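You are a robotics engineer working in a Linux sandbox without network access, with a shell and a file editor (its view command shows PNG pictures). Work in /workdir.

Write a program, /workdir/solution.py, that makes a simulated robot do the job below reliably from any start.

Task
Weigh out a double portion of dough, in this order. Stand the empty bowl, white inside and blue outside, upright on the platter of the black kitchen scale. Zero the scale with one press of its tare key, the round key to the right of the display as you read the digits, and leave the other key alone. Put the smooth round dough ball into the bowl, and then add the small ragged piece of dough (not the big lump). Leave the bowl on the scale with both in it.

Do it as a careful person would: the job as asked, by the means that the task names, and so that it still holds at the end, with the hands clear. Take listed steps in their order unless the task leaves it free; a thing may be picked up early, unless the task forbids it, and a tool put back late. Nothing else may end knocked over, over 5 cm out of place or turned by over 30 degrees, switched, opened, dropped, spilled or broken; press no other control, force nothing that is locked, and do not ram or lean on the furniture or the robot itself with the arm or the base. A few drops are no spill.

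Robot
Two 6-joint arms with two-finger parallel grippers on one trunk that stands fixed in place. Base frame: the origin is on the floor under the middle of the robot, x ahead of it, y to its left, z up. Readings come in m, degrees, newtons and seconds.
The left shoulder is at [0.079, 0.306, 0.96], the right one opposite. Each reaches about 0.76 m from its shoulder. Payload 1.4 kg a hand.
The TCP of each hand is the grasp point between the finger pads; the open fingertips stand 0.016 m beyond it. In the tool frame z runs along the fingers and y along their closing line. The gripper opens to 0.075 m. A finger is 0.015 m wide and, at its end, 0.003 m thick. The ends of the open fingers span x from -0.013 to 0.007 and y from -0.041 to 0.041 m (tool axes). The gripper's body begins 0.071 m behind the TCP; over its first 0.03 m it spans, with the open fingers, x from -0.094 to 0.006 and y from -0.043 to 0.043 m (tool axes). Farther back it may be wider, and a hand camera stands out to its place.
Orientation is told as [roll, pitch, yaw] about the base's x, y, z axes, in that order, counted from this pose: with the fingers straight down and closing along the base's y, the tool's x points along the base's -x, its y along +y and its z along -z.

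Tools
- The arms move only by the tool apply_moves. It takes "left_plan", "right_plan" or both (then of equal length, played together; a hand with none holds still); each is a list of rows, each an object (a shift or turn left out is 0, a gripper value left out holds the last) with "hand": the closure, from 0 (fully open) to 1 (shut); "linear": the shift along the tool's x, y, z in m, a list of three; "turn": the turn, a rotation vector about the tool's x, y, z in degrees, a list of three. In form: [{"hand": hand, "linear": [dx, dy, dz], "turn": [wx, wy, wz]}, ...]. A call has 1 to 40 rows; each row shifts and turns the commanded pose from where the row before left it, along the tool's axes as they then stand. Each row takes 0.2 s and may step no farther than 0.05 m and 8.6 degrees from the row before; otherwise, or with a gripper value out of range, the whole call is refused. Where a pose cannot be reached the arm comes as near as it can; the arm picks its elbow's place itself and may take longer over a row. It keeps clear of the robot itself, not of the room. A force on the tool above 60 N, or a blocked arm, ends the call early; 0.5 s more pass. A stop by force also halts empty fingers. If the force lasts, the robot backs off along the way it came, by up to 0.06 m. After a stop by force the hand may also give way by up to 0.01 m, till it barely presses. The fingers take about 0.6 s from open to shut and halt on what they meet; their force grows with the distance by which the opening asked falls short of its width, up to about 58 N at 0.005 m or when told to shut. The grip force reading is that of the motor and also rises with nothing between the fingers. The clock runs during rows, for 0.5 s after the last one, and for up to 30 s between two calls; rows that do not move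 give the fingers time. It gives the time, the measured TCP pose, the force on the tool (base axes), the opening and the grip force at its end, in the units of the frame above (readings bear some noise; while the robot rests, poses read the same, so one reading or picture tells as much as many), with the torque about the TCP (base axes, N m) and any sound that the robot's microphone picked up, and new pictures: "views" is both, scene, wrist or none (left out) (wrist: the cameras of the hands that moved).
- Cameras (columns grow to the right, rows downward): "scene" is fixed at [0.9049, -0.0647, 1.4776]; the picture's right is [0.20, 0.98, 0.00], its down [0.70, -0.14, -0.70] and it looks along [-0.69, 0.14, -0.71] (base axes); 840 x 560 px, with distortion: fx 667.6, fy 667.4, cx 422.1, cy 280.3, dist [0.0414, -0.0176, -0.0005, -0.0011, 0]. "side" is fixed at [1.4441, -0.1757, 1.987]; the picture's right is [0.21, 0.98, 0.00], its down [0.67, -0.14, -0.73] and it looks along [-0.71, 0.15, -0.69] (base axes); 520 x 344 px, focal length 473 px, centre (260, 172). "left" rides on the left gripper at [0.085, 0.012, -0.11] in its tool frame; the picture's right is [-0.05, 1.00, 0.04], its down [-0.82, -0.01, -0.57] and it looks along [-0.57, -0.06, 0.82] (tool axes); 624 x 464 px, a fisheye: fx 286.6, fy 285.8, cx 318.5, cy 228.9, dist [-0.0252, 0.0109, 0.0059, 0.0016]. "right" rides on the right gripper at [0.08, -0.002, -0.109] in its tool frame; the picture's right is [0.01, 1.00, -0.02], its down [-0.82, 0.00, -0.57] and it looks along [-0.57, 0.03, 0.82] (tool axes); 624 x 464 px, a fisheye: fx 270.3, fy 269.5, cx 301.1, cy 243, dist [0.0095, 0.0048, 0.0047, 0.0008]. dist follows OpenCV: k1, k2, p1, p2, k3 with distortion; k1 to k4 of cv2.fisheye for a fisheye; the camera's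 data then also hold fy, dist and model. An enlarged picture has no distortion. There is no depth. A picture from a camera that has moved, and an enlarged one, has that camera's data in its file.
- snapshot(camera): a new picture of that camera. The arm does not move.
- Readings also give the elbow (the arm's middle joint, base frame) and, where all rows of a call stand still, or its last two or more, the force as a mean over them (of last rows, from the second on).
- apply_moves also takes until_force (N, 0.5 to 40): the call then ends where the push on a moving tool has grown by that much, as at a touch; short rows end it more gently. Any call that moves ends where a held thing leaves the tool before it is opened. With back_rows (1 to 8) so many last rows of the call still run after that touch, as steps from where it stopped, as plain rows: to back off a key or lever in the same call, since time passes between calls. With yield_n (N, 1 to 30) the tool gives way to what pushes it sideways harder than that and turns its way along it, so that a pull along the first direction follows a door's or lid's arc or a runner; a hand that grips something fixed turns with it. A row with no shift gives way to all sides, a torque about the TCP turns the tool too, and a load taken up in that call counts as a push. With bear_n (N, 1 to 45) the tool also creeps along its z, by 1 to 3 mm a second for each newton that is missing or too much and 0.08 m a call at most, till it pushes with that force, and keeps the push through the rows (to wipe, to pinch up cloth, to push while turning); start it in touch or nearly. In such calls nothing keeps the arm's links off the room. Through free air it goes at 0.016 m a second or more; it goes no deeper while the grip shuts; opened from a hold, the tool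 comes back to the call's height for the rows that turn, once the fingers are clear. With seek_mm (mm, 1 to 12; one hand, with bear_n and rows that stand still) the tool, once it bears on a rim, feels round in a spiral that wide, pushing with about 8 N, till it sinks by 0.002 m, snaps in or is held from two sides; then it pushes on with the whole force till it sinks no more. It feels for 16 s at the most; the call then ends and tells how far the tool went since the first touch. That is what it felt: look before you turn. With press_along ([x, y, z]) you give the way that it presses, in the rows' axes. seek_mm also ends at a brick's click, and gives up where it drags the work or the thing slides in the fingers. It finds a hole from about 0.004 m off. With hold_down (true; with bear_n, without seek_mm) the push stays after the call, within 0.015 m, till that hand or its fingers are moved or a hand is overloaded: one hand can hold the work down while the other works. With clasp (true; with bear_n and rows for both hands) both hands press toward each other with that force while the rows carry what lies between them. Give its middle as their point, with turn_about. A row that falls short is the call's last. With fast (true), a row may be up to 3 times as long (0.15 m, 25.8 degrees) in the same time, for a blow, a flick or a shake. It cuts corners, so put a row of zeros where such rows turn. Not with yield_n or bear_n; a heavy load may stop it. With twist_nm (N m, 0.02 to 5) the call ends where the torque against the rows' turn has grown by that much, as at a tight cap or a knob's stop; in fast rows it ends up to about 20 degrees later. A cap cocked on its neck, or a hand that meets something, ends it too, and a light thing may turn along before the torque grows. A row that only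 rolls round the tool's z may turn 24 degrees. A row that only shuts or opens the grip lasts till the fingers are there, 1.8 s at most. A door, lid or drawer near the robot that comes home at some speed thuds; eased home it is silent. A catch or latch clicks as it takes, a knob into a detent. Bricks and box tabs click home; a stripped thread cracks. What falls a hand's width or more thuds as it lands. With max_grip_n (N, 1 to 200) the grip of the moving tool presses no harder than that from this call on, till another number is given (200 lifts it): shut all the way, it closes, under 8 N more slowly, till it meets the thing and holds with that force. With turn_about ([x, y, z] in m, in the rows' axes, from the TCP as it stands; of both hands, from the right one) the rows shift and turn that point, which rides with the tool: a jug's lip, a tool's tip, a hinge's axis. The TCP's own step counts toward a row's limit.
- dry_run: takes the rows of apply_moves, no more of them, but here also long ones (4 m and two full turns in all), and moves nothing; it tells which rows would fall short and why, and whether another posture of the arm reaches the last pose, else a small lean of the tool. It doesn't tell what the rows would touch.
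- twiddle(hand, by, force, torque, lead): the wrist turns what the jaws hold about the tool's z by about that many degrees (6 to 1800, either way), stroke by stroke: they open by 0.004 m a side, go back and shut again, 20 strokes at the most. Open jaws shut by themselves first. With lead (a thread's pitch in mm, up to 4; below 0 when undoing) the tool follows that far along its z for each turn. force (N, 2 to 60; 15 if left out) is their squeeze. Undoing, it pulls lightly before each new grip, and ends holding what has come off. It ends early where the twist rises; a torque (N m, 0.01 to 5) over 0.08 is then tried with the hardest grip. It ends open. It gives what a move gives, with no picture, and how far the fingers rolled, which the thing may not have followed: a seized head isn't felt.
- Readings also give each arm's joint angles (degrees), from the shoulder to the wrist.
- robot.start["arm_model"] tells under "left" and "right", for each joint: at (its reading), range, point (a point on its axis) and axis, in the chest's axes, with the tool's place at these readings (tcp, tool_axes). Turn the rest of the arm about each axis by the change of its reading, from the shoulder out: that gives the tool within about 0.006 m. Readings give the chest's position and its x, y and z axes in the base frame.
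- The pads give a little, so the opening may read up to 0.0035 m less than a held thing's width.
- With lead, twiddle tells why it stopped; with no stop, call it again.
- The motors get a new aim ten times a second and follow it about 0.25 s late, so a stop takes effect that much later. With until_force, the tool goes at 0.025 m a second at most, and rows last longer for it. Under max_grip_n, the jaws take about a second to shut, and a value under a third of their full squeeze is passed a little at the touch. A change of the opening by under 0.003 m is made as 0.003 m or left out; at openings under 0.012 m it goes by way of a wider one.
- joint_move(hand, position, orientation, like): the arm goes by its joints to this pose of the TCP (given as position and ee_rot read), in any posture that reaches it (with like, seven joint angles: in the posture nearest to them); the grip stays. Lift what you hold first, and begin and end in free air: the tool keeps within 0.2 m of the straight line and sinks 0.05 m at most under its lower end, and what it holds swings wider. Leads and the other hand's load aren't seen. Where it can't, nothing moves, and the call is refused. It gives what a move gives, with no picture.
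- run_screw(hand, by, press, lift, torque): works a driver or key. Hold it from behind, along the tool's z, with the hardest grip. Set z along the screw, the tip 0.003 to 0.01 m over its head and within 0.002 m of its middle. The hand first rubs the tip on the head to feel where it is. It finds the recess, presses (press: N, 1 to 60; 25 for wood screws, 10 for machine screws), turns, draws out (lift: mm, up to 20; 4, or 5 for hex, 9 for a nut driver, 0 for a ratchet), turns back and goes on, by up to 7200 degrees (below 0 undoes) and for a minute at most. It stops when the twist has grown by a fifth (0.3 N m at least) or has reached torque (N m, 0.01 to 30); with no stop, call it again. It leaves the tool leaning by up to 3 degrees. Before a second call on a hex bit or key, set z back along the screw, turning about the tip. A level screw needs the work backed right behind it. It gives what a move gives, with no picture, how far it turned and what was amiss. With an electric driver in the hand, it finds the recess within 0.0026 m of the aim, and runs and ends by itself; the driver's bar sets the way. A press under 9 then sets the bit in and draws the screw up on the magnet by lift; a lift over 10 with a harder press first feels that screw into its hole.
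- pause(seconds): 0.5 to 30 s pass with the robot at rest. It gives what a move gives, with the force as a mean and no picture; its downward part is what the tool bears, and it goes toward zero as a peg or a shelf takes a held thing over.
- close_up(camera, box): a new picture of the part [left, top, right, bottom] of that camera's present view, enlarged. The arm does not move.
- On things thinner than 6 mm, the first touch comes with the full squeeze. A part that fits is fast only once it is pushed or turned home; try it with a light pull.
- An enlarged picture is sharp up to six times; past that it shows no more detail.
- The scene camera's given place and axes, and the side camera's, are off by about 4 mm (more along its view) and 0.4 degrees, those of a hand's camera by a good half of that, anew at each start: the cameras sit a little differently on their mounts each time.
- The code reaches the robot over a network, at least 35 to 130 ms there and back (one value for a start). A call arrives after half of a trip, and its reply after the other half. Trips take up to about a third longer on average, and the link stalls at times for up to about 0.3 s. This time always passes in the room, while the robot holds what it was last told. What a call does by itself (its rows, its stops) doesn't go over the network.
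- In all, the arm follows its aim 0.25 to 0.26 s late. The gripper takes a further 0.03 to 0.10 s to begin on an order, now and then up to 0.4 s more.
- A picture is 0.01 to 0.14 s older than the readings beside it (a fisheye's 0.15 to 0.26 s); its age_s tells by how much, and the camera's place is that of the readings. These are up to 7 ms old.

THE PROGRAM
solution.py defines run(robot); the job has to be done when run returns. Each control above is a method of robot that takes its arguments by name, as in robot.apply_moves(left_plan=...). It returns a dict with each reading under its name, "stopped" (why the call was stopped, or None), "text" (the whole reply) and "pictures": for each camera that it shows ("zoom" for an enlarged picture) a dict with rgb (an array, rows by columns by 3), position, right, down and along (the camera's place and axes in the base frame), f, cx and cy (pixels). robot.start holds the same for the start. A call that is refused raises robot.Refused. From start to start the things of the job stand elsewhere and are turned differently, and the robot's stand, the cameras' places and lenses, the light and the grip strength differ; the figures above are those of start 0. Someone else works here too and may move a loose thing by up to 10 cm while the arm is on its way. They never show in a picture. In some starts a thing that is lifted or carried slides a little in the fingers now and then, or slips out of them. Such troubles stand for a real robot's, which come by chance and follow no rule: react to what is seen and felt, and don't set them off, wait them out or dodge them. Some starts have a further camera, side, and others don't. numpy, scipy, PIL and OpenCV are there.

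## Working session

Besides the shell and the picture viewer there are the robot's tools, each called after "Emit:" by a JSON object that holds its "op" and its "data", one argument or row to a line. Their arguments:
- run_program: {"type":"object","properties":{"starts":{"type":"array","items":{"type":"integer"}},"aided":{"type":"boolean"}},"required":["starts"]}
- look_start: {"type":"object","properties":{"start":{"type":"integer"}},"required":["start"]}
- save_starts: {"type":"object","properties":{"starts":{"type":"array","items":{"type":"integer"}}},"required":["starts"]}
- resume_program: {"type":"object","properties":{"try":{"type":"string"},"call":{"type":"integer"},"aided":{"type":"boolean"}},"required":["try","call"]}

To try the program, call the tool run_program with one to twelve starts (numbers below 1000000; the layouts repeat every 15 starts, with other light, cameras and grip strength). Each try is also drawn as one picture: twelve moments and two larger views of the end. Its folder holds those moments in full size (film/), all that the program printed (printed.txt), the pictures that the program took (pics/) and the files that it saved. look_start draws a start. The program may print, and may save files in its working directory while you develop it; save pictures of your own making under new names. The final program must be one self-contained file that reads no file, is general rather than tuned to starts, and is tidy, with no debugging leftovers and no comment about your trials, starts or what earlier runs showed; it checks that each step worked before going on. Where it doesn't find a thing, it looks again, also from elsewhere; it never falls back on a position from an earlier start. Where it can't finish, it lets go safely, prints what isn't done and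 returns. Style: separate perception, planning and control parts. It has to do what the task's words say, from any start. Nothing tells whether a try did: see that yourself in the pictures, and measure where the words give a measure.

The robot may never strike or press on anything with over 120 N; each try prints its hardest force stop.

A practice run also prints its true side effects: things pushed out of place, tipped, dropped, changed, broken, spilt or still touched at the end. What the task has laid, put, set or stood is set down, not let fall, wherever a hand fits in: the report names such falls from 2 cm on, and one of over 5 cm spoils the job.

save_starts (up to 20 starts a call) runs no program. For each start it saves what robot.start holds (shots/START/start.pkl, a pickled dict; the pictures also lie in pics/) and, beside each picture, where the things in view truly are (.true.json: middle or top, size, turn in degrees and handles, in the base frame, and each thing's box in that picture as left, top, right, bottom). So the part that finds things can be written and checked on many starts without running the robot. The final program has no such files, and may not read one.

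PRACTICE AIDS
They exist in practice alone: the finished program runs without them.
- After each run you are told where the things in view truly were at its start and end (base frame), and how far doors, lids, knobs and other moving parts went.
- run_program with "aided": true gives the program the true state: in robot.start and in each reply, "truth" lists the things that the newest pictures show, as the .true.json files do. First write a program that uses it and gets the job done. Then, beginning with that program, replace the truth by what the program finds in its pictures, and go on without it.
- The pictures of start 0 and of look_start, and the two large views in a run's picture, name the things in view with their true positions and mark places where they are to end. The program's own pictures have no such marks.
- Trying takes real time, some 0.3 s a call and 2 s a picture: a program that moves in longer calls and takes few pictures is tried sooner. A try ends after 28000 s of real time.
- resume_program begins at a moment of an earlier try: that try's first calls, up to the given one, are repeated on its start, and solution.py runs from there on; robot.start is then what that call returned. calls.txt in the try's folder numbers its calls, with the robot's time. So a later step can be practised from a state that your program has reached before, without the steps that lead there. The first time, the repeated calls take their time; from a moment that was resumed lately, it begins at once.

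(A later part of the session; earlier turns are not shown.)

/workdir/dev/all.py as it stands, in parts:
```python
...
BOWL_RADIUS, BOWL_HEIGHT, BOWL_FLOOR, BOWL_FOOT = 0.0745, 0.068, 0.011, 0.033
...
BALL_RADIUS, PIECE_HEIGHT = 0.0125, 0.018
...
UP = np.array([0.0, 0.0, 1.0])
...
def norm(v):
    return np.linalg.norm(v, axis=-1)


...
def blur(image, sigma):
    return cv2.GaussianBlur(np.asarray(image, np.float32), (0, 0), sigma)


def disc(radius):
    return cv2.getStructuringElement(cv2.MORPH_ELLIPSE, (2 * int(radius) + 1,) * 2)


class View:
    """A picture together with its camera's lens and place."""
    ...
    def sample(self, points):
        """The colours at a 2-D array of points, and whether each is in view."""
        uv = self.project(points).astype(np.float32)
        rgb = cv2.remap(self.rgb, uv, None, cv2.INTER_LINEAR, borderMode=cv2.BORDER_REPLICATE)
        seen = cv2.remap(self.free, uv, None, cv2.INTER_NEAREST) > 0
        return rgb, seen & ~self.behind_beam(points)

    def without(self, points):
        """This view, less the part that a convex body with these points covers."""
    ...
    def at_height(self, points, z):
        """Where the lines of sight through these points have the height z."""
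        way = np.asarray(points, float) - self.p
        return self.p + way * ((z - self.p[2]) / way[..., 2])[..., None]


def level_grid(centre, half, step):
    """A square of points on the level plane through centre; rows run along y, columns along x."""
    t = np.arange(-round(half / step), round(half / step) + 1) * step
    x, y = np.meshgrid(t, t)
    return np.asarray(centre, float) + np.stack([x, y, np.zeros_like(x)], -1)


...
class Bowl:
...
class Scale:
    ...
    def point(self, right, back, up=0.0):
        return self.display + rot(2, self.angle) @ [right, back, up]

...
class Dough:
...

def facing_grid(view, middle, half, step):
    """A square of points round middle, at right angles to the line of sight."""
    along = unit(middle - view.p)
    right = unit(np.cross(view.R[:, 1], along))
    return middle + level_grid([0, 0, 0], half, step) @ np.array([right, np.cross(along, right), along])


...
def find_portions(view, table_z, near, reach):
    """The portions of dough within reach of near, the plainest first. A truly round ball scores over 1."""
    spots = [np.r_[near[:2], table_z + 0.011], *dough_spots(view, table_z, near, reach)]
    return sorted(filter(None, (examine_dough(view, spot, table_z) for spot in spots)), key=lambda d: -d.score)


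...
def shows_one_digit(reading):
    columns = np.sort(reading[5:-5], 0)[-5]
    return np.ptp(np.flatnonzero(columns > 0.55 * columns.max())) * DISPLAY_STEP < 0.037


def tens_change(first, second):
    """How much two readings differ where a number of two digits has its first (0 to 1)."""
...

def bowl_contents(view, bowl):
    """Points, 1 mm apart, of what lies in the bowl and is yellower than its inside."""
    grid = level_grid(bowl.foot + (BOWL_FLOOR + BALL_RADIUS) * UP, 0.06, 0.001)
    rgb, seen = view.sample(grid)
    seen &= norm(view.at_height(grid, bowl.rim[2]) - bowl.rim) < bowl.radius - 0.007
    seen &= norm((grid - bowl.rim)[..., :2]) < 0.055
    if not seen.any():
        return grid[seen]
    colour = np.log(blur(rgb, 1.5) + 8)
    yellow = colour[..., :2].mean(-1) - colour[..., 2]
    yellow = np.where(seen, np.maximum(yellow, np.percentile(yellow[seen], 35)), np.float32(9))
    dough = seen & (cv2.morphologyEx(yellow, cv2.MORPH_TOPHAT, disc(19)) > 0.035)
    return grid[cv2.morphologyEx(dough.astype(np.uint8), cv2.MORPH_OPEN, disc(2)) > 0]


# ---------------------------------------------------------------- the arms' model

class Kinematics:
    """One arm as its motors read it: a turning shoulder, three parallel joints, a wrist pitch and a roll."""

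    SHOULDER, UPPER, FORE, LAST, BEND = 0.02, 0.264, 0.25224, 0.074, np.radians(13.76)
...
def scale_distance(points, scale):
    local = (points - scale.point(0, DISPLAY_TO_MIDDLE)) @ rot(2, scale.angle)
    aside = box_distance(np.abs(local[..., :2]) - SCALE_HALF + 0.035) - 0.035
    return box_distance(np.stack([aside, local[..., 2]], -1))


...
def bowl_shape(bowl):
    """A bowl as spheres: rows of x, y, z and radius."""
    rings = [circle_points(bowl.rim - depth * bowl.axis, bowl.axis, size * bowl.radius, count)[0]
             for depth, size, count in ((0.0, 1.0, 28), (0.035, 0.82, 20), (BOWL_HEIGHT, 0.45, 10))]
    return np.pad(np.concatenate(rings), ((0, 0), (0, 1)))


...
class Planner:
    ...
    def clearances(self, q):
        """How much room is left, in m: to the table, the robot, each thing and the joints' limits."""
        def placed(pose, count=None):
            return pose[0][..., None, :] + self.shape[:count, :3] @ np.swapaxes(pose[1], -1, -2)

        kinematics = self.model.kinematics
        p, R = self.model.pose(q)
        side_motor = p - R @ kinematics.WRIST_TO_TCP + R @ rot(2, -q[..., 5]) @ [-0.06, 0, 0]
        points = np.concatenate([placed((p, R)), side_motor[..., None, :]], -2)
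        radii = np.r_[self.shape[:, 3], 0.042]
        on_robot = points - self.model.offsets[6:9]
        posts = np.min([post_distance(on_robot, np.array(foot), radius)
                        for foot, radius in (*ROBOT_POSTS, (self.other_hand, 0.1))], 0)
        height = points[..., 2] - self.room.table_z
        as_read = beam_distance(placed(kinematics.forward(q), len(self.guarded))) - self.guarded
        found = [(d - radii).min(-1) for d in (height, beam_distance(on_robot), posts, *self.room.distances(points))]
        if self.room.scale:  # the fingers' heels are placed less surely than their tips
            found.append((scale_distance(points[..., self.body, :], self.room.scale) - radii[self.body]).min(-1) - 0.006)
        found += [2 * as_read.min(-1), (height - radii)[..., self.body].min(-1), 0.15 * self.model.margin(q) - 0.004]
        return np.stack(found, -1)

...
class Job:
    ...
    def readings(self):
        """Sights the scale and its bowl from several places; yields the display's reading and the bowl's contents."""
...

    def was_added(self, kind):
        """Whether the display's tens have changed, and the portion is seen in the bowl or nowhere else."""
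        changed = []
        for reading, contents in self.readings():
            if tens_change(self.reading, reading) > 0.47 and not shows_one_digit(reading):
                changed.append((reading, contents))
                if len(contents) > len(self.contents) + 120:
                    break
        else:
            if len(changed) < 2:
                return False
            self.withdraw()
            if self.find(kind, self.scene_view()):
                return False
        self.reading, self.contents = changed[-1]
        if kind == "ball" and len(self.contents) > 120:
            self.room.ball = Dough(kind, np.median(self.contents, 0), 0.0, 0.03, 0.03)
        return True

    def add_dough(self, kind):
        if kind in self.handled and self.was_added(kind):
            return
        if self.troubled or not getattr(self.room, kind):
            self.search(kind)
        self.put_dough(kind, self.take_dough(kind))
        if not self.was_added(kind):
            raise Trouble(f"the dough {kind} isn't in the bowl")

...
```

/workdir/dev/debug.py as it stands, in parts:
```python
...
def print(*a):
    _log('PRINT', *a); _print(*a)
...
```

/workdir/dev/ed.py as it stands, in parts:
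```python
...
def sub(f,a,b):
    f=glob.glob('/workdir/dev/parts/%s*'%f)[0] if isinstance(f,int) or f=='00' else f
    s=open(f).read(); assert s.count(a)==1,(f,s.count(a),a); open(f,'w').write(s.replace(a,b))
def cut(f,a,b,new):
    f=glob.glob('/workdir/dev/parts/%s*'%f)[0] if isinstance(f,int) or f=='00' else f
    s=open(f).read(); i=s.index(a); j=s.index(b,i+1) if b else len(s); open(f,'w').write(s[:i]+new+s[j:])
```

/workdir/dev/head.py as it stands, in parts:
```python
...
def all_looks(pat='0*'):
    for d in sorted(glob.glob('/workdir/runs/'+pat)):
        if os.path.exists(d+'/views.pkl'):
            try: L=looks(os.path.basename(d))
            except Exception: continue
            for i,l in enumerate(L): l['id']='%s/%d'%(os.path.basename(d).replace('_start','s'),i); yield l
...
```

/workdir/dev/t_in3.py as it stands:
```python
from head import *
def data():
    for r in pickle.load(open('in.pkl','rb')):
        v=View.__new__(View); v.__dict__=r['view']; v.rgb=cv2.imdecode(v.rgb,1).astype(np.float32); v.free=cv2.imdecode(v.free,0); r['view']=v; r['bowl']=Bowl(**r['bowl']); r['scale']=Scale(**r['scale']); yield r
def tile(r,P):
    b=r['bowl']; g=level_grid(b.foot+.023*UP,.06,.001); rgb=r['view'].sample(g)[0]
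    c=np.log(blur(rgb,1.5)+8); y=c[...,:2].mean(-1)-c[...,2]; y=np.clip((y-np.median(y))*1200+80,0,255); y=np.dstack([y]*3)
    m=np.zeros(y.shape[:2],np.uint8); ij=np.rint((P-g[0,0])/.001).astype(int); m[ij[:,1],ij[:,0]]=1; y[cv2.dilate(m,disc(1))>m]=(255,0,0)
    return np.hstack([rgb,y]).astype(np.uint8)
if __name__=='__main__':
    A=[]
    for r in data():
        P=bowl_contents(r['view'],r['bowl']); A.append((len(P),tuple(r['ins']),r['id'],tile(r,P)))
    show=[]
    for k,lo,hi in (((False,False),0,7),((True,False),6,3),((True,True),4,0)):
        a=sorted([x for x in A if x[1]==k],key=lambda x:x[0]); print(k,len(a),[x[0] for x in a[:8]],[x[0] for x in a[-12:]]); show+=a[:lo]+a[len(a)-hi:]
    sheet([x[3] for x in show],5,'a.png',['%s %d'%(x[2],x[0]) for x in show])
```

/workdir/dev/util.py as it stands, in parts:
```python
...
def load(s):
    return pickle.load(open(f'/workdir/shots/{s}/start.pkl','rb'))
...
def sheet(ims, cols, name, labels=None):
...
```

View /workdir/view/a.png

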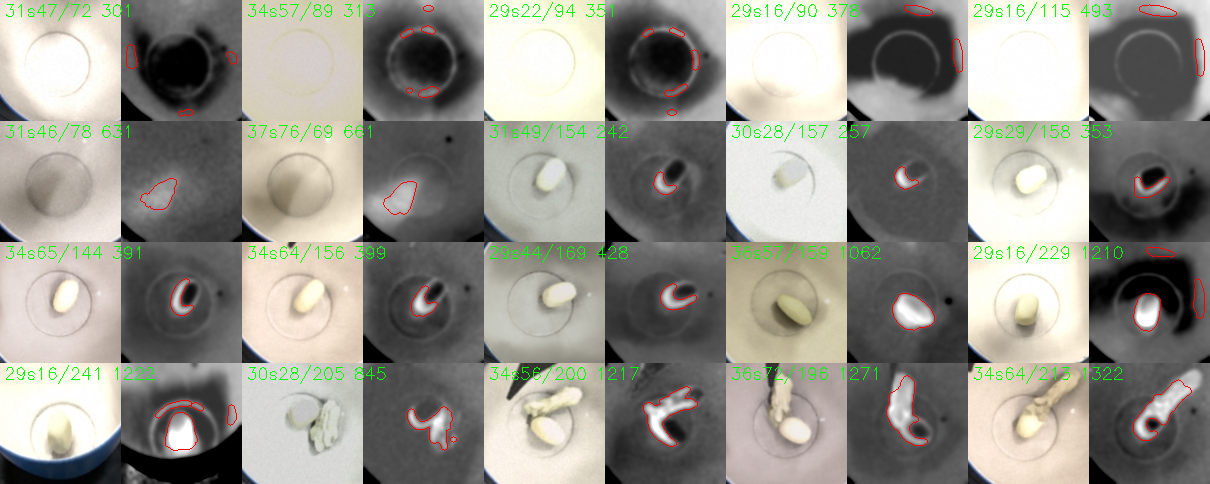

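```bash
cd /workdir/dev; cat > t_in5.py <<'E'
from t_in3 import *
def parts(view,bowl):
    grid = level_grid(bowl.foot + (BOWL_FLOOR + BALL_RADIUS) * UP, 0.06, 0.001)
    rgb, seen = view.sample(grid)
    seen &= norm(view.at_height(grid, bowl.rim[2]) - bowl.rim) < bowl.radius - 0.007
    seen &= norm((grid - bowl.rim)[..., :2]) < 0.055
    colour = np.log(blur(rgb, 1.5) + 8)
    y0 = colour[..., :2].mean(-1) - colour[..., 2]
    yellow = np.where(seen, np.maximum(y0, np.percentile(y0[seen], 35)), np.float32(9))
    th=cv2.morphologyEx(yellow, cv2.MORPH_TOPHAT, disc(19))
    dough = cv2.morphologyEx((seen & (th > 0.035)).astype(np.uint8), cv2.MORPH_OPEN, disc(2))
    n,lab=cv2.connectedComponents(dough)
    g=np.hypot(*np.gradient(y0)); gb=np.hypot(*np.gradient(colour[...,2]))
    out=[]
    for k in range(1,n):
        m=lab==k; e=m&(cv2.erode(m.astype(np.uint8),disc(2))==0)
        out.append((int(m.sum()),round(float(np.percentile(th[m],90)),3),round(float(np.median(g[e])),4),round(float(np.percentile(gb[e],75)),4), int(cv2.contourArea(cv2.convexHull(np.argwhere(m).astype(np.int32))))))
    return out
A={}
for r in data(): A.setdefault(tuple(r['ins']),[]).append((r['id'],parts(r['view'],r['bowl'])))
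E=[b+(i,) for i,p in A[False,False] for b in p]
for c in (1,2,3): print('empty',c,sorted(E,key=lambda b:-b[c])[:5])
for k in ((True,False),(True,True)):
    B=[max(p)+(i,) for i,p in A[k]]
    for c in (1,2,3,4): print(k,c,sorted(B,key=lambda b:b[c])[:4])
    print('max',sorted(B,key=lambda b:-b[4])[:4])
E
python t_in5.py
```

```text
empty 1 [(232, 0.109, 0.0125, 0.0217, 210, '29s16/115'), (209, 0.106, 0.0121, 0.0206, 184, '29s16/90'), (261, 0.079, 0.0048, 0.0094, 243, '29s16/115'), (169, 0.074, 0.0056, 0.0087, 154, '29s16/90'), (22, 0.073, 0.0103, 0.0107, 16, '36s71/90')]
empty 2 [(111, 0.067, 0.0127, 0.0218, 100, '36s57/91'), (232, 0.109, 0.0125, 0.0217, 210, '29s16/115'), (102, 0.071, 0.0124, 0.0257, 94, '29s22/94'), (209, 0.106, 0.0121, 0.0206, 184, '29s16/90'), (44, 0.061, 0.0117, 0.0161, 37, '29s22/94')]
empty 3 [(47, 0.071, 0.0091, 0.0546, 36, '37s69/63'), (22, 0.049, 0.0069, 0.0395, 16, '31s47/97'), (17, 0.051, 0.0067, 0.0389, 12, '37s68/259'), (661, 0.062, 0.0047, 0.0388, 653, '37s76/69'), (631, 0.054, 0.0033, 0.0328, 637, '31s46/78')]
(True, False) 1 [(768, 0.071, 0.0099, 0.0541, 740, '37s76/320'), (844, 0.077, 0.0104, 0.0245, 823, '37s76/325'), (741, 0.081, 0.0127, 0.0292, 705, '37s76/315'), (745, 0.086, 0.008, 0.0312, 839, '37s76/254')]
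(True, False) 2 [(1006, 0.166, 0.0061, 0.0447, 1011, '29s16/176'), (745, 0.086, 0.008, 0.0312, 839, '37s76/254'), (768, 0.071, 0.0099, 0.0541, 740, '37s76/320'), (844, 0.077, 0.0104, 0.0245, 823, '37s76/325')]
(True, False) 3 [(772, 0.161, 0.029, 0.0228, 741, '36s63/154'), (844, 0.077, 0.0104, 0.0245, 823, '37s76/325'), (720, 0.134, 0.0244, 0.0246, 693, '30s34/176'), (789, 0.135, 0.024, 0.0265, 758, '31s50/142')]
(True, False) 4 [(242, 0.099, 0.0156, 0.0347, 284, '31s49/154'), (257, 0.124, 0.0199, 0.0458, 294, '30s28/157'), (399, 0.128, 0.0176, 0.0349, 480, '34s64/156'), (353, 0.095, 0.0173, 0.0363, 507, '29s29/158')]
max [(728, 0.12, 0.0126, 0.0623, 1087, '31s52/169'), (1062, 0.143, 0.0192, 0.1, 1038, '36s57/159'), (992, 0.142, 0.0226, 0.0461, 1027, '34s61/174'), (1006, 0.166, 0.0061, 0.0447, 1011, '29s16/176')]
(True, True) 1 [(1552, 0.093, 0.0147, 0.0734, 2126, '30s36/202'), (1545, 0.094, 0.0149, 0.0559, 2070, '31s53/197'), (1914, 0.095, 0.0131, 0.0895, 2327, '31s52/257'), (1030, 0.098, 0.016, 0.0418, 1012, '31s54/187')]
(True, True) 2 [(683, 0.14, 0.0113, 0.0919, 762, '30s37/235'), (1914, 0.095, 0.0131, 0.0895, 2327, '31s52/257'), (1607, 0.11, 0.0145, 0.0691, 2095, '30s39/181'), (1552, 0.093, 0.0147, 0.0734, 2126, '30s36/202')]
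(True, True) 3 [(1123, 0.113, 0.0217, 0.0351, 1129, '31s46/198'), (1767, 0.151, 0.0236, 0.0389, 2050, '36s78/215'), (1906, 0.117, 0.019, 0.0399, 2084, '36s74/293'), (1044, 0.118, 0.0206, 0.0403, 1032, '30s41/185')]
(True, True) 4 [(683, 0.14, 0.0113, 0.0919, 762, '30s37/235'), (958, 0.103, 0.0187, 0.0419, 968, '29s74/182'), (1010, 0.107, 0.0222, 0.0629, 995, '31s47/193'), (1030, 0.098, 0.016, 0.0418, 1012, '31s54/187')]
max [(2065, 0.22, 0.0153, 0.045, 2929, '36s71/206'), (2260, 0.191, 0.0263, 0.0996, 2680, '29s24/226'), (2217, 0.16, 0.0221, 0.0982, 2654, '30s35/191'), (2009, 0.152, 0.0243, 0.0894, 2505, '36s73/206')]
```

```bash
cd /workdir/dev; cat ed.py; python - <<'E'
from ed import *
cut(35,'def bowl_contents',None,'''def bowl_contents(view, bowl):
    """Points, 1 mm apart, of what lies in the bowl: patches that are yellower than its inside and have sharp edges."""
    grid = level_grid(bowl.foot + (BOWL_FLOOR + BALL_RADIUS) * UP, 0.06, 0.001)
    rgb, seen = view.sample(grid)
    seen &= norm(view.at_height(grid, bowl.rim[2]) - bowl.rim) < bowl.radius - 0.007
    seen &= norm((grid - bowl.rim)[..., :2]) < 0.055
    if not seen.any():
        return grid[seen]
    yellow = np.log(blur(rgb, 1.5) + 8) @ np.float32([0.5, 0.5, -1])
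    slope = np.hypot(*np.gradient(yellow))
    yellow = np.where(seen, np.maximum(yellow, np.percentile(yellow[seen], 35)), np.float32(9))
    rising = seen & (cv2.morphologyEx(yellow, cv2.MORPH_TOPHAT, disc(19)) > 0.035)
    rising = cv2.morphologyEx(rising.astype(np.uint8), cv2.MORPH_OPEN, disc(2))
    edges = rising > cv2.erode(rising, disc(2))
    count, patches = cv2.connectedComponents(rising)
    dough = [k for k in range(1, count) if (patches == k).sum() > 150 and slope[edges & (patches == k)].mean() > 0.006]
    return grid[np.isin(patches, dough)]


''')
cut(70,'    def was_added','    def add_dough','''    def was_added(self, kind):
        """Whether more dough is seen in the bowl than before, and the display's tens have changed."""
        least = 150 if kind == "ball" else np.clip(len(self.contents) + 300, 800, 1150)  # square mm
        for reading, contents in self.readings():
            if len(contents) > least and tens_change(self.reading, reading) > 0.47 and not shows_one_digit(reading):
                self.reading, self.contents = reading, contents
                if kind == "ball":
                    self.room.ball = Dough(kind, np.median(contents, 0), 0.0, 0.03, 0.03)
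                return True
        return False

''')
E
python t_in3.py; awk 'length>120{print FILENAME": "FNR}' parts/*.py
```

```text
import glob
def sub(f,a,b):
    f=glob.glob('/workdir/dev/parts/%s*'%f)[0] if isinstance(f,int) or f=='00' else f
    s=open(f).read(); assert s.count(a)==1,(f,s.count(a),a); open(f,'w').write(s.replace(a,b))
def cut(f,a,b,new):
    f=glob.glob('/workdir/dev/parts/%s*'%f)[0] if isinstance(f,int) or f=='00' else f
    s=open(f).read(); i=s.index(a); j=s.index(b,i+1) if b else len(s); open(f,'w').write(s[:i]+new+s[j:])
(False, False) 170 [0, 0, 0, 0, 0, 0, 0, 0] [0, 0, 0, 0, 0, 0, 0, 0, 0, 0, 209, 232]
(True, False) 64 [242, 257, 353, 391, 399, 428, 438, 445] [947, 948, 957, 965, 971, 972, 974, 992, 999, 1006, 1053, 1062]
(True, True) 50 [828, 1194, 1217, 1271, 1322, 1357, 1436, 1472] [1934, 1947, 1948, 1974, 1978, 2009, 2031, 2048, 2065, 2093, 2217, 2260]
parts/50_plan.py: 133
```

View /workdir/start0/pics/000_scene.png

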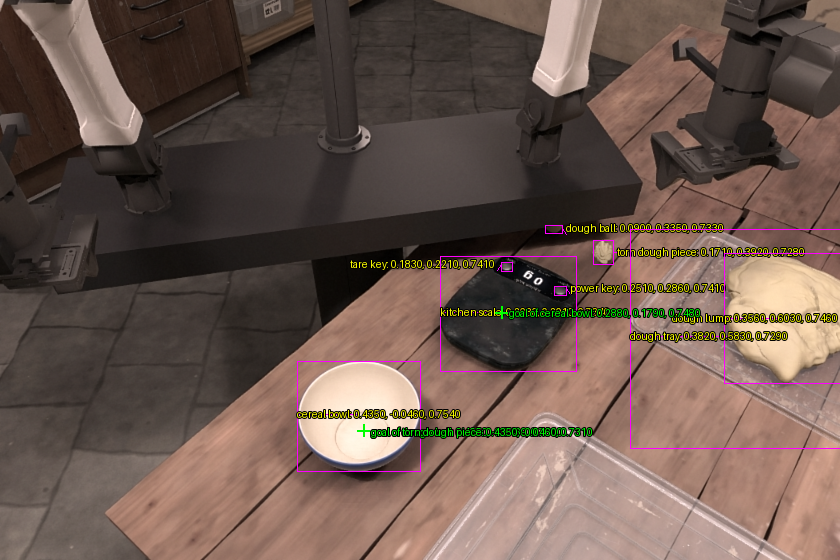

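```bash
cd /workdir/dev; python - <<'E'
from ed import *
sub(50,'''            found.append((scale_distance(points[..., self.body, :], self.room.scale) - radii[self.body]).min(-1) - 0.006)
''','''            to_scale = scale_distance(points[..., self.body, :], self.room.scale) - radii[self.body]
            found.append(to_scale.min(-1) - 0.006)
''')
E
ls ../runs | tail -20; for d in ../runs/037*; do echo $d; grep -E "DROPPED|truth moved (dough b|torn)" $d/log.txt | awk '{print}' | grep -A2 DROPPED | cut -c1-110; done; ls ../runs/037*68/ ../runs/037*68/pics | head -50
```

```text
034_start63
034_start64
034_start65
035_start46
035_start54
036_start57
036_start63
036_start66
036_start67
036_start70
036_start71
036_start72
036_start73
036_start74
036_start78
037_start68
037_start69
037_start76
037_start77
037_start79
../runs/037_start68
166.5 #143 DROPPED ball [286.6 173.1 844.3]
227.2 #196    truth moved torn dough piece [0.349, 0.327, 0.797] None
231.1 #199    truth moved torn dough piece [0.365, 0.263, 0.83] None
--
234.6 #202 DROPPED piece [366.4 261.7 844.3]
745.9 #485    truth moved dough ball [0.257, 0.306, 0.839] None
753.1 #488    truth moved dough ball [0.392, 0.135, 0.849] None
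../runs/037_start69
130.1 #124 DROPPED ball [289.3  22.4 827.7]
188.5 #167    truth moved torn dough piece [0.436, 0.092, 0.809] None
192.3 #170    truth moved torn dough piece [0.409, 0.036, 0.82] None
--
195.8 #173 DROPPED piece [405.   33.3 827.7]
290.2 #233    truth moved torn dough piece [0.452, 0.011, 0.811] None
298.0 #236    truth moved torn dough piece [0.338, -0.069, 0.828] None
../runs/037_start76
147.6 #127 DROPPED ball [319.7  58.3 833.9]
233.1 #183    truth moved dough ball [0.376, 0.089, 0.803] None
242.2 #186    truth moved dough ball [0.297, -0.08, 0.841] None
--
290.9 #224 DROPPED piece [364.3  29.7 833.9]
../runs/037_start77
155.3 #120 DROPPED ball [280.3 115.1 847.4]
219.1 #167    truth moved torn dough piece [0.314, 0.278, 0.805] None
223.0 #170    truth moved torn dough piece [0.335, 0.213, 0.831] None
--
226.3 #173 DROPPED piece [335.2 216.7 847.4]
322.7 #239    truth moved torn dough piece [0.383, 0.305, 0.815] None
329.8 #242    truth moved torn dough piece [0.385, 0.092, 0.849] None
../runs/037_start79
142.6 #127 DROPPED ball [322.3 101.7 833.3]
231.0 #183    truth moved torn dough piece [0.374, 0.253, 0.797] None
235.1 #186    truth moved torn dough piece [0.391, 0.214, 0.822] None
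--
238.6 #189 DROPPED piece [385.5 213.7 833.3]
314.8 #240    truth moved torn dough piece [0.387, 0.211, 0.721] None
334.3 #256    truth moved torn dough piece [0.455, 0.241, 0.795] None
../runs/037_start68/:
calls.txt
film
film.png
grip.pkl
joints.pkl
log.txt
pics
printed.txt
solution.py
views.pkl

../runs/037_start68/pics:
000_left.json
000_left.png
000_right.json
000_right.png
000_scene.json
000_scene.png
000_side.json
000_side.png
001_left.json
001_left.png
006_scene.json
006_scene.png
007_scene.json
007_scene.png
013_right.json
013_right.png
017_right.json
017_right.png
021_right.json
021_right.png
029_right.json
029_right.png
042_right.json
042_right.png
065_right.json
065_right.png
090_right.json
090_right.png
096_left.json
096_left.png
106_left.json
106_left.png
127_left.json
127_left.png
132_left.json
132_left.png
137_left.json
```

```bash
cd /workdir/dev; cat > mkstray.py <<'E'
from head import *
R=[]
for l in all_looks('03[4-9]*'):
    rm=l['room']; T=l['truth']
    if not (rm.scale and rm.bowl) or norm(rm.bowl.foot-rm.scale.platter)>.03 or l['step'] not in ('readings','search','look_over','pinch_dough'): continue
    ds={}
    for n in ('dough ball','torn dough piece'):
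        if n in T:
            c=np.array(T[n]['centre']); ds[n]=(c,float(scale_distance(np.r_[c[:2],l['z']],rm.scale)),norm((c-rm.bowl.rim)[:2]))
    v=copy.copy(l['view']); v.rgb=cv2.imencode('.png',v.rgb.astype(np.uint8))[1]; v.free=cv2.imencode('.png',v.free)[1]
    R.append(dict(id=l['id'],view=v.__dict__,bowl=rm.bowl.__dict__,scale=rm.scale.__dict__,z=l['z'],ds=ds,step=l['step']))
    for n,(c,d,b) in ds.items():
        if d<.025 and b>.05 and l['id'].startswith('037'): print(l['id'],l['step'],n,(c-[0,0,l['z']]).round(3),round(d,3),round(b,3))
pickle.dump(R,open('stray.pkl','wb')); print(len(R))
E
python mkstray.py
```

```text
037s68/15 readings dough ball [0.267 0.158 0.009] 0.003 0.145
037s68/16 readings dough ball [0.267 0.158 0.009] 0.003 0.145
037s68/17 readings dough ball [0.267 0.158 0.009] 0.003 0.145
037s68/18 look_over dough ball [0.267 0.158 0.009] 0.003 0.145
037s68/19 pinch_dough dough ball [0.267 0.158 0.009] 0.003 0.145
037s68/20 pinch_dough dough ball [0.267 0.158 0.009] 0.003 0.145
037s68/22 readings dough ball [0.267 0.158 0.009] 0.003 0.145
037s68/22 readings torn dough piece [0.364 0.261 0.007] 0.012 0.158
037s68/23 readings dough ball [0.267 0.158 0.009] 0.003 0.144
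037s68/23 readings torn dough piece [0.364 0.261 0.007] 0.013 0.157
037s68/24 readings dough ball [0.267 0.158 0.009] 0.003 0.144
037s68/24 readings torn dough piece [0.364 0.261 0.007] 0.012 0.158
037s68/25 readings dough ball [0.267 0.158 0.009] 0.004 0.145
037s68/25 readings torn dough piece [0.364 0.261 0.007] 0.013 0.158
037s68/26 readings dough ball [0.267 0.158 0.009] 0.003 0.145
037s68/26 readings torn dough piece [0.364 0.261 0.007] 0.013 0.158
037s68/27 readings dough ball [0.267 0.158 0.009] 0.003 0.145
037s68/27 readings torn dough piece [0.364 0.261 0.007] 0.013 0.158
037s68/28 look_over dough ball [0.267 0.158 0.009] 0.003 0.144
037s68/28 look_over torn dough piece [0.364 0.261 0.007] 0.013 0.157
037s68/29 look_over dough ball [0.267 0.158 0.009] 0.003 0.144
037s68/29 look_over torn dough piece [0.364 0.261 0.007] 0.013 0.157
037s68/30 look_over dough ball [0.267 0.158 0.009] 0.003 0.144
037s68/30 look_over torn dough piece [0.364 0.261 0.007] 0.013 0.157
037s68/31 readings dough ball [0.267 0.158 0.009] 0.003 0.145
037s68/31 readings torn dough piece [0.364 0.261 0.007] 0.013 0.158
037s68/32 readings dough ball [0.267 0.158 0.009] 0.003 0.145
037s68/32 readings torn dough piece [0.364 0.261 0.007] 0.013 0.158
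037s68/33 readings dough ball [0.267 0.158 0.009] 0.003 0.145
037s68/33 readings torn dough piece [0.364 0.261 0.007] 0.012 0.158
037s68/34 search dough ball [0.267 0.158 0.009] 0.003 0.144
037s68/34 search torn dough piece [0.364 0.261 0.007] 0.013 0.157
037s68/35 search dough ball [0.267 0.158 0.009] 0.003 0.144
037s68/35 search torn dough piece [0.364 0.261 0.007] 0.013 0.157
037s68/36 search dough ball [0.267 0.158 0.009] 0.003 0.144
037s68/36 search torn dough piece [0.364 0.261 0.007] 0.013 0.157
037s68/37 search dough ball [0.267 0.158 0.009] 0.003 0.144
037s68/37 search torn dough piece [0.364 0.261 0.007] 0.013 0.157
037s68/38 search dough ball [0.267 0.158 0.009] 0.003 0.144
037s68/38 search torn dough piece [0.364 0.261 0.007] 0.013 0.157
037s68/39 search dough ball [0.267 0.158 0.009] 0.003 0.144
037s68/39 search torn dough piece [0.364 0.261 0.007] 0.013 0.157
037s68/40 search dough ball [0.267 0.158 0.009] 0.003 0.144
037s68/40 search torn dough piece [0.364 0.261 0.007] 0.013 0.157
037s68/41 search dough ball [0.267 0.158 0.009] 0.003 0.144
037s68/41 search torn dough piece [0.364 0.261 0.007] 0.013 0.157
037s68/42 search dough ball [0.267 0.158 0.009] 0.003 0.144
037s68/42 search torn dough piece [0.364 0.261 0.007] 0.013 0.157
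037s68/43 search dough ball [0.267 0.158 0.009] 0.003 0.144
037s68/43 search torn dough piece [0.364 0.261 0.007] 0.013 0.157
037s68/44 look_over dough ball [0.267 0.158 0.009] 0.003 0.144
037s68/44 look_over torn dough piece [0.364 0.261 0.007] 0.013 0.157
037s68/45 look_over dough ball [0.267 0.158 0.009] 0.003 0.144
037s68/45 look_over torn dough piece [0.364 0.261 0.007] 0.013 0.157
037s68/46 look_over dough ball [0.267 0.158 0.009] 0.003 0.144
037s68/46 look_over torn dough piece [0.364 0.261 0.007] 0.013 0.157
037s68/47 readings dough ball [0.267 0.158 0.009] 0.003 0.145
037s68/47 readings torn dough piece [0.364 0.261 0.007] 0.013 0.158
037s68/48 readings dough ball [0.267 0.158 0.009] 0.003 0.145
037s68/48 readings torn dough piece [0.364 0.261 0.007] 0.013 0.158
037s68/49 readings dough ball [0.267 0.158 0.009] 0.003 0.145
037s68/49 readings torn dough piece [0.364 0.261 0.007] 0.014 0.158
037s68/50 look_over dough ball [0.267 0.158 0.009] 0.003 0.145
037s68/50 look_over torn dough piece [0.364 0.261 0.007] 0.013 0.158
037s68/51 look_over dough ball [0.267 0.158 0.009] 0.003 0.145
037s68/51 look_over torn dough piece [0.364 0.261 0.007] 0.013 0.158
037s68/52 look_over dough ball [0.267 0.158 0.009] 0.003 0.145
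037s68/52 look_over torn dough piece [0.364 0.261 0.007] 0.013 0.158
037s68/53 readings dough ball [0.267 0.158 0.009] 0.003 0.145
037s68/53 readings torn dough piece [0.364 0.261 0.007] 0.013 0.158
037s68/54 readings dough ball [0.267 0.158 0.009] 0.003 0.145
037s68/54 readings torn dough piece [0.364 0.261 0.007] 0.013 0.158
037s68/55 readings dough ball [0.267 0.158 0.009] 0.003 0.145
037s68/55 readings torn dough piece [0.364 0.261 0.007] 0.014 0.158
037s68/56 search dough ball [0.267 0.158 0.009] 0.004 0.145
037s68/56 search torn dough piece [0.364 0.261 0.007] 0.013 0.159
037s68/57 search dough ball [0.267 0.158 0.009] 0.004 0.145
037s68/57 search torn dough piece [0.364 0.261 0.007] 0.013 0.159
037s68/58 search dough ball [0.267 0.158 0.009] 0.004 0.145
037s68/58 search torn dough piece [0.364 0.261 0.007] 0.013 0.159
037s68/59 search dough ball [0.267 0.158 0.009] 0.004 0.145
037s68/59 search torn dough piece [0.364 0.261 0.007] 0.013 0.159
037s68/60 search dough ball [0.267 0.158 0.009] 0.004 0.145
037s68/60 search torn dough piece [0.364 0.261 0.007] 0.013 0.159
037s68/61 search dough ball [0.267 0.158 0.009] 0.004 0.145
037s68/61 search torn dough piece [0.364 0.261 0.007] 0.013 0.159
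037s68/62 search dough ball [0.267 0.158 0.009] 0.004 0.145
037s68/62 search torn dough piece [0.364 0.261 0.007] 0.013 0.159
037s68/63 search dough ball [0.267 0.158 0.009] 0.004 0.145
037s68/63 search torn dough piece [0.364 0.261 0.007] 0.013 0.159
037s68/64 search dough ball [0.267 0.158 0.009] 0.004 0.145
037s68/64 search torn dough piece [0.364 0.261 0.007] 0.013 0.159
037s68/65 search dough ball [0.267 0.158 0.009] 0.004 0.145
037s68/65 search torn dough piece [0.364 0.261 0.007] 0.013 0.159
037s68/66 look_over dough ball [0.267 0.158 0.009] 0.004 0.145
037s68/66 look_over torn dough piece [0.364 0.261 0.007] 0.013 0.159
037s68/67 look_over dough ball [0.267 0.158 0.009] 0.004 0.145
037s68/67 look_over torn dough piece [0.364 0.261 0.007] 0.013 0.159
037s68/68 look_over dough ball [0.267 0.158 0.009] 0.004 0.145
037s68/68 look_over torn dough piece [0.364 0.261 0.007] 0.013 0.159
037s68/69 readings dough ball [0.267 0.158 0.009] 0.004 0.145
037s68/69 readings torn dough piece [0.364 0.261 0.007] 0.013 0.159
037s68/70 readings dough ball [0.267 0.158 0.009] 0.003 0.145
037s68/70 readings torn dough piece [0.364 0.261 0.007] 0.013 0.158
037s68/71 readings dough ball [0.267 0.158 0.009] 0.004 0.145
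037s68/71 readings torn dough piece [0.364 0.261 0.007] 0.013 0.158
037s68/72 search dough ball [0.267 0.158 0.009] 0.003 0.145
037s68/72 search torn dough piece [0.364 0.261 0.007] 0.012 0.158
037s68/73 search dough ball [0.267 0.158 0.009] 0.003 0.145
037s68/73 search torn dough piece [0.364 0.261 0.007] 0.012 0.158
037s68/74 search dough ball [0.267 0.158 0.009] 0.003 0.145
037s68/74 search torn dough piece [0.364 0.261 0.007] 0.012 0.158
037s68/75 look_over dough ball [0.267 0.158 0.009] 0.003 0.145
037s68/75 look_over torn dough piece [0.364 0.261 0.007] 0.012 0.158
037s68/76 look_over dough ball [0.267 0.158 0.009] 0.003 0.145
037s68/76 look_over torn dough piece [0.364 0.261 0.007] 0.012 0.158
037s68/77 look_over dough ball [0.267 0.158 0.009] 0.003 0.145
037s68/77 look_over torn dough piece [0.364 0.261 0.007] 0.012 0.158
037s68/78 readings dough ball [0.267 0.158 0.009] 0.003 0.145
037s68/78 readings torn dough piece [0.364 0.261 0.007] 0.012 0.158
037s68/79 readings dough ball [0.267 0.158 0.009] 0.003 0.145
037s68/79 readings torn dough piece [0.364 0.261 0.007] 0.014 0.158
037s68/80 readings dough ball [0.267 0.158 0.009] 0.004 0.145
037s68/80 readings torn dough piece [0.364 0.261 0.007] 0.013 0.158
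037s68/81 search dough ball [0.267 0.158 0.009] 0.002 0.144
037s68/81 search torn dough piece [0.364 0.261 0.007] 0.012 0.158
037s68/82 search dough ball [0.267 0.158 0.009] 0.002 0.144
037s68/82 search torn dough piece [0.364 0.261 0.007] 0.012 0.158
037s68/83 search dough ball [0.267 0.158 0.009] 0.002 0.144
037s68/83 search torn dough piece [0.364 0.261 0.007] 0.012 0.158
037s68/84 search dough ball [0.267 0.158 0.009] 0.002 0.144
037s68/84 search torn dough piece [0.364 0.261 0.007] 0.012 0.158
037s68/85 search dough ball [0.267 0.158 0.009] 0.002 0.144
037s68/85 search torn dough piece [0.364 0.261 0.007] 0.012 0.158
037s68/86 search dough ball [0.267 0.158 0.009] 0.002 0.144
037s68/86 search torn dough piece [0.364 0.261 0.007] 0.012 0.158
037s68/87 search dough ball [0.267 0.158 0.009] 0.002 0.144
037s68/87 search torn dough piece [0.364 0.261 0.007] 0.012 0.158
037s68/88 search dough ball [0.267 0.158 0.009] 0.002 0.144
037s68/88 search torn dough piece [0.364 0.261 0.007] 0.012 0.158
037s68/89 search dough ball [0.267 0.158 0.009] 0.002 0.144
037s68/89 search torn dough piece [0.364 0.261 0.007] 0.012 0.158
037s68/90 search dough ball [0.267 0.158 0.009] 0.002 0.144
037s68/90 search torn dough piece [0.364 0.261 0.007] 0.012 0.158
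037s68/91 look_over dough ball [0.267 0.158 0.009] 0.002 0.144
037s68/91 look_over torn dough piece [0.364 0.261 0.007] 0.012 0.158
037s68/92 look_over dough ball [0.267 0.158 0.009] 0.002 0.144
037s68/92 look_over torn dough piece [0.364 0.261 0.007] 0.012 0.158
037s68/93 look_over dough ball [0.267 0.158 0.009] 0.002 0.144
037s68/93 look_over torn dough piece [0.364 0.261 0.007] 0.012 0.158
037s68/94 pinch_dough dough ball [0.267 0.158 0.009] 0.002 0.144
037s68/94 pinch_dough torn dough piece [0.364 0.261 0.007] 0.012 0.158
037s68/95 pinch_dough torn dough piece [0.364 0.261 0.007] 0.012 0.158
037s68/97 readings torn dough piece [0.364 0.261 0.007] 0.012 0.158
037s69/13 readings dough ball [0.288 0.028 0.036] 0.003 0.142
037s69/14 readings dough ball [0.288 0.028 0.036] 0.003 0.142
037s69/15 readings dough ball [0.288 0.028 0.036] 0.003 0.142
037s69/16 look_over dough ball [0.288 0.028 0.036] 0.005 0.141
037s69/17 pinch_dough dough ball [0.288 0.028 0.036] 0.005 0.141
037s69/18 pinch_dough dough ball [0.288 0.028 0.036] 0.005 0.141
037s69/20 readings dough ball [0.288 0.028 0.036] 0.005 0.142
037s69/20 readings torn dough piece [0.407 0.033 0.012] 0.012 0.154
037s69/21 readings dough ball [0.288 0.028 0.036] 0.004 0.141
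037s69/21 readings torn dough piece [0.407 0.033 0.012] 0.015 0.154
037s69/22 readings dough ball [0.288 0.028 0.036] 0.003 0.141
037s69/22 readings torn dough piece [0.407 0.033 0.012] 0.014 0.154
037s69/23 readings dough ball [0.288 0.028 0.036] 0.005 0.141
037s69/23 readings torn dough piece [0.407 0.033 0.012] 0.012 0.154
037s69/24 readings dough ball [0.288 0.028 0.036] 0.003 0.142
037s69/24 readings torn dough piece [0.407 0.033 0.012] 0.015 0.154
037s69/25 readings dough ball [0.288 0.028 0.036] 0.003 0.141
037s69/25 readings torn dough piece [0.407 0.033 0.012] 0.014 0.154
037s69/26 look_over dough ball [0.288 0.028 0.036] 0.006 0.142
037s69/26 look_over torn dough piece [0.407 0.033 0.012] 0.015 0.155
037s69/27 pinch_dough dough ball [0.288 0.028 0.036] 0.006 0.142
037s69/27 pinch_dough torn dough piece [0.407 0.033 0.012] 0.015 0.155
037s69/28 pinch_dough dough ball [0.288 0.028 0.036] 0.006 0.142
037s69/30 readings dough ball [0.288 0.028 0.036] 0.006 0.142
037s76/15 readings dough ball [0.307 0.077 0.012] 0.019 0.158
037s76/16 readings dough ball [0.307 0.077 0.012] 0.019 0.158
037s76/17 readings dough ball [0.307 0.077 0.012] 0.019 0.157
037s76/18 readings dough ball [0.307 0.077 0.012] 0.019 0.158
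037s76/19 readings dough ball [0.307 0.077 0.012] 0.019 0.158
037s76/20 readings dough ball [0.307 0.077 0.012] 0.019 0.157
037s76/21 look_over dough ball [0.307 0.077 0.012] 0.019 0.157
037s76/22 pinch_dough dough ball [0.307 0.077 0.012] 0.019 0.157
037s76/30 readings torn dough piece [0.363 0.033 0.031] -0.013 0.135
037s76/31 readings torn dough piece [0.363 0.033 0.031] -0.012 0.134
037s76/32 readings torn dough piece [0.363 0.033 0.031] -0.013 0.134
037s77/11 pinch_dough dough ball [0.237 0.128 0.099] 0.02 0.155
037s77/13 readings dough ball [0.255 0.107 0.011] 0.01 0.132
037s77/14 readings dough ball [0.255 0.107 0.011] 0.01 0.132
037s77/15 readings dough ball [0.255 0.107 0.011] 0.009 0.132
037s77/16 look_over dough ball [0.255 0.107 0.011] 0.009 0.132
037s77/17 pinch_dough dough ball [0.255 0.107 0.011] 0.009 0.132
037s77/18 pinch_dough dough ball [0.255 0.107 0.011] 0.009 0.132
037s77/20 readings dough ball [0.255 0.107 0.011] 0.009 0.131
037s77/21 readings dough ball [0.255 0.107 0.011] 0.009 0.13
037s77/22 readings dough ball [0.255 0.107 0.011] 0.01 0.132
037s77/23 readings dough ball [0.255 0.107 0.011] 0.011 0.133
037s77/24 readings dough ball [0.255 0.107 0.011] 0.01 0.132
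037s77/25 readings dough ball [0.255 0.107 0.011] 0.009 0.132
037s77/26 search dough ball [0.255 0.107 0.011] 0.009 0.131
037s77/27 search dough ball [0.255 0.107 0.011] 0.009 0.131
037s77/28 look_over dough ball [0.255 0.107 0.011] 0.009 0.131
037s77/29 pinch_dough dough ball [0.255 0.107 0.011] 0.009 0.131
037s77/30 pinch_dough dough ball [0.255 0.107 0.011] 0.009 0.131
037s77/32 readings dough ball [0.255 0.107 0.011] 0.009 0.132
037s79/13 readings dough ball [0.316 0.098 0.033] -0.01 0.135
037s79/14 readings dough ball [0.316 0.098 0.033] -0.01 0.136
037s79/15 readings dough ball [0.316 0.098 0.033] -0.01 0.135
037s79/16 readings dough ball [0.316 0.098 0.033] -0.01 0.136
037s79/17 readings dough ball [0.316 0.098 0.033] -0.01 0.135
037s79/18 readings dough ball [0.316 0.098 0.033] -0.01 0.136
037s79/19 look_over dough ball [0.316 0.098 0.033] -0.01 0.135
037s79/20 pinch_dough dough ball [0.316 0.098 0.033] -0.01 0.135
037s79/21 pinch_dough dough ball [0.316 0.098 0.033] -0.01 0.135
037s79/23 readings dough ball [0.316 0.098 0.033] -0.01 0.135
037s79/24 readings dough ball [0.316 0.098 0.033] -0.01 0.135
037s79/25 readings dough ball [0.316 0.098 0.033] -0.01 0.135
037s79/26 readings dough ball [0.316 0.098 0.033] -0.008 0.136
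037s79/27 readings dough ball [0.316 0.098 0.033] -0.01 0.135
037s79/28 readings dough ball [0.316 0.098 0.033] -0.01 0.136
037s79/29 look_over dough ball [0.316 0.098 0.033] -0.01 0.134
037s79/30 pinch_dough dough ball [0.316 0.098 0.033] -0.01 0.134
037s79/31 pinch_dough dough ball [0.316 0.098 0.033] -0.01 0.134
037s79/33 readings dough ball [0.316 0.098 0.033] -0.01 0.135
381
```

```bash
cd /workdir/dev; cat > t_stray.py <<'E'
from head import *
def data():
    for r in pickle.load(open('stray.pkl','rb')):
        v=View.__new__(View); v.__dict__=r['view']; v.rgb=cv2.imdecode(v.rgb,1).astype(np.float32); v.free=cv2.imdecode(v.free,0); r['view']=v; r['bowl']=Bowl(**r['bowl']); r['scale']=Scale(**r['scale']); yield r
if __name__=='__main__':
    T=[];N=[]
    for r in data():
        if r['id'] in ('037s68/22','037s69/20','037s76/30','037s77/13','037s79/13'):
            v=r['view'].without(bowl_shape(r['bowl'])[:,:3]); g=level_grid(r['scale'].point(0,.02),.11,.001); rgb,seen=v.sample(g)
            a=scale_distance(g,r['scale']); c=np.log(blur(rgb,1.5)+20); w=np.median(c[seen&(a>.015)&(a<.05)],0); c=c-w
            f=lambda x:np.dstack([np.clip(x+128,0,255)*seen]*3)
            T.append(np.vstack([rgb,f(c[...,1]*200),f((c[...,1]-c[...,0])*800),f((c[...,1]-c[...,2])*800)]).astype(np.uint8)); N.append(r['id'])
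    sheet(T,5,'a.png',N)
E
python t_stray.py
```

```text
(no output)
```

View /workdir/view/a.png

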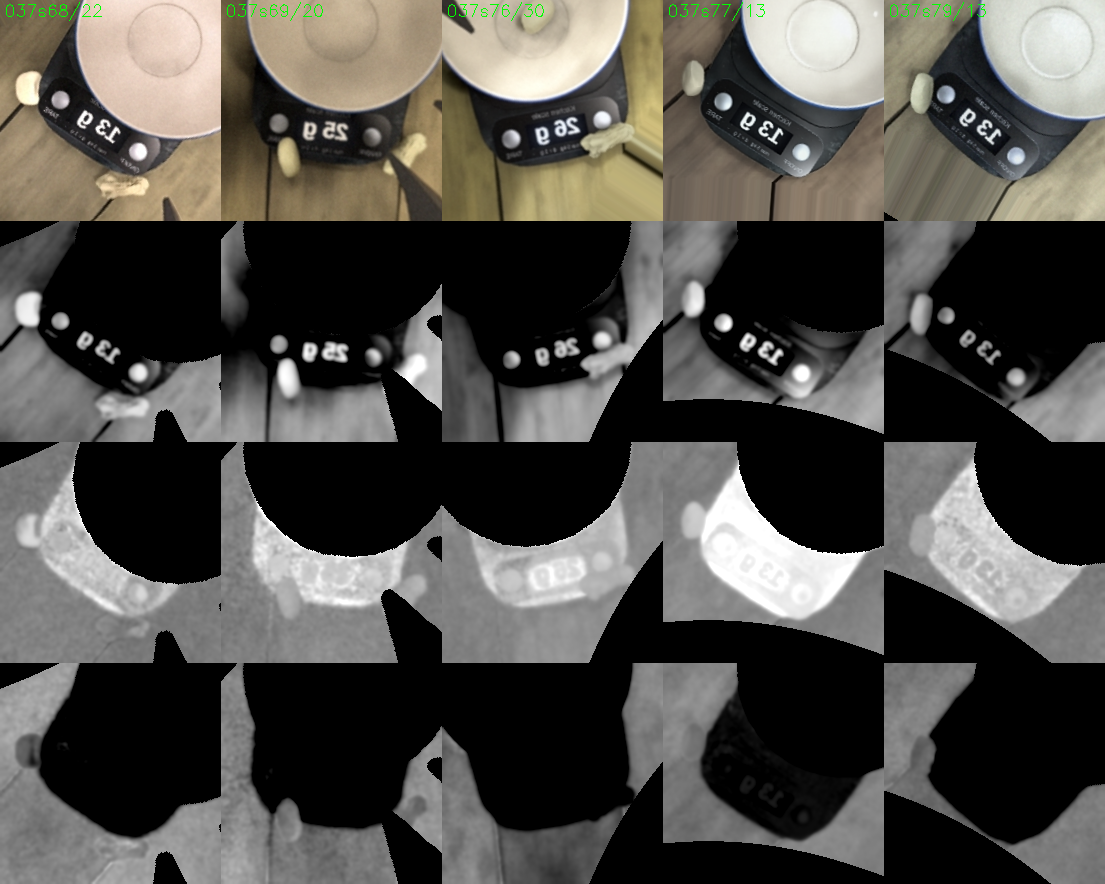

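```bash
cd /workdir/dev; python - <<'E'
from ed import *
sub(30,'def facing_grid(','''def painted_over(view, scale):
    """The view with the scale in the colour of the table round it, so that dough on it or against it stands free."""
    off_body = view.without(scale.shape).free
    off_panel = view.without([scale.point(x, y) for x in (-0.057, 0.057) for y in (-0.009, 0.009)]).free
    wood = blur(view.rgb * off_body[..., None], 20) / (blur(off_body, 20)[..., None] + 1e-12)
    pale = cv2.morphologyEx(off_panel & (view.rgb[..., 0] > 0.8 * wood[..., 0]), cv2.MORPH_OPEN, disc(4))
    view = copy.copy(view)
    view.rgb = np.where((off_body | pale)[..., None], view.rgb, wood)
    return view


def facing_grid(''')
E
cat > t_stray2.py <<'E'
from t_stray import *
import collections
S=collections.defaultdict(list); F=[]; T=[];N=[]
for r in data():
    if not r['id'].startswith('037') or (r['id'].startswith('037s68') and int(r['id'][7:])>36): continue
    v=painted_over(r['view'].without(bowl_shape(r['bowl'])[:,:3]),r['scale'])
    P=find_portions(v,r['z'],r['scale'].point(0,.05),.14)
    used=set()
    for n,(c,d,b) in r['ds'].items():
        e=[(norm(v.at_height(p.middle,c[2])-c),i) for i,p in enumerate(P)]; used|={i for x,i in e if x<.02}
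        if d<.025 and b>.05 and v.sample(c[None,None])[1][0,0]: S[r['id'][:6],n].append('%d%s'%(min(e)[0]*1e3,P[min(e)[1]].kind[0]) if e and min(e)[0]<.02 else '-')
    F+=[(r['id'],p.kind,round(float(p.score),2),(p.middle*1e3).astype(int).tolist()) for i,p in enumerate(P) if i not in used]
    if r['id'] in ('037s68/22','037s69/20','037s76/30','037s77/13','037s79/13'):
        rgb,seen=v.sample(level_grid(r['scale'].point(0,.02),.11,.001)); T.append((rgb*seen[...,None]).astype(np.uint8)); N.append(r['id'])
for k,x in S.items(): print(k,' '.join(x))
print(F)
sheet(T,5,'a.png',N)
E
time python t_stray2.py
```

```text
('037s68', 'dough ball') 3b 2b 6b 7b 5b 4b 4b 4b 7b 3b - 6b - 2b 6b 3b - 6b 3b 4b 3b
('037s68', 'torn dough piece') - - - - - - - - - - -
('037s69', 'dough ball') 8b 6b 2b - 2b 12b 6b 8b 6b 1b -
('037s69', 'torn dough piece') 5p - - - 4p 5p 4p
('037s76', 'dough ball') 3b 1b 1b 2b 1b 2b 2b 3b
('037s76', 'torn dough piece') - - -
('037s77', 'dough ball') - 2b 6b 2b 3b 3b 5b 1b 9b 1b 9b 6b 3b - -
('037s79', 'dough ball') 2b 1b 6p 2b 2b 4b 5b 16b 7b 1b - - 2b 4b 4p - 2b
[('037s68/13', 'ball', 0.67, [295, 180, 736]), ('037s68/18', 'ball', 0.62, [355, 225, 736]), ('037s68/20', 'ball', 0.61, [356, 224, 736]), ('037s69/16', 'ball', 0.6, [361, 20, 720]), ('037s69/22', 'ball', 0.66, [288, -24, 720]), ('037s76/6', 'ball', 0.65, [354, -2, 726]), ('037s77/32', 'ball', 0.62, [354, 201, 739]), ('037s77/32', 'ball', 0.59, [371, 167, 739]), ('037s79/9', 'ball', 0.62, [332, 112, 725]), ('037s79/11', 'ball', 0.61, [332, 113, 725]), ('037s79/19', 'ball', 0.6, [391, 163, 725]), ('037s79/21', 'ball', 0.6, [393, 165, 725]), ('037s79/27', 'ball', 0.69, [356, 90, 725])]
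real	0m45.123s
user	0m43.840s
sys	0m1.203s
```

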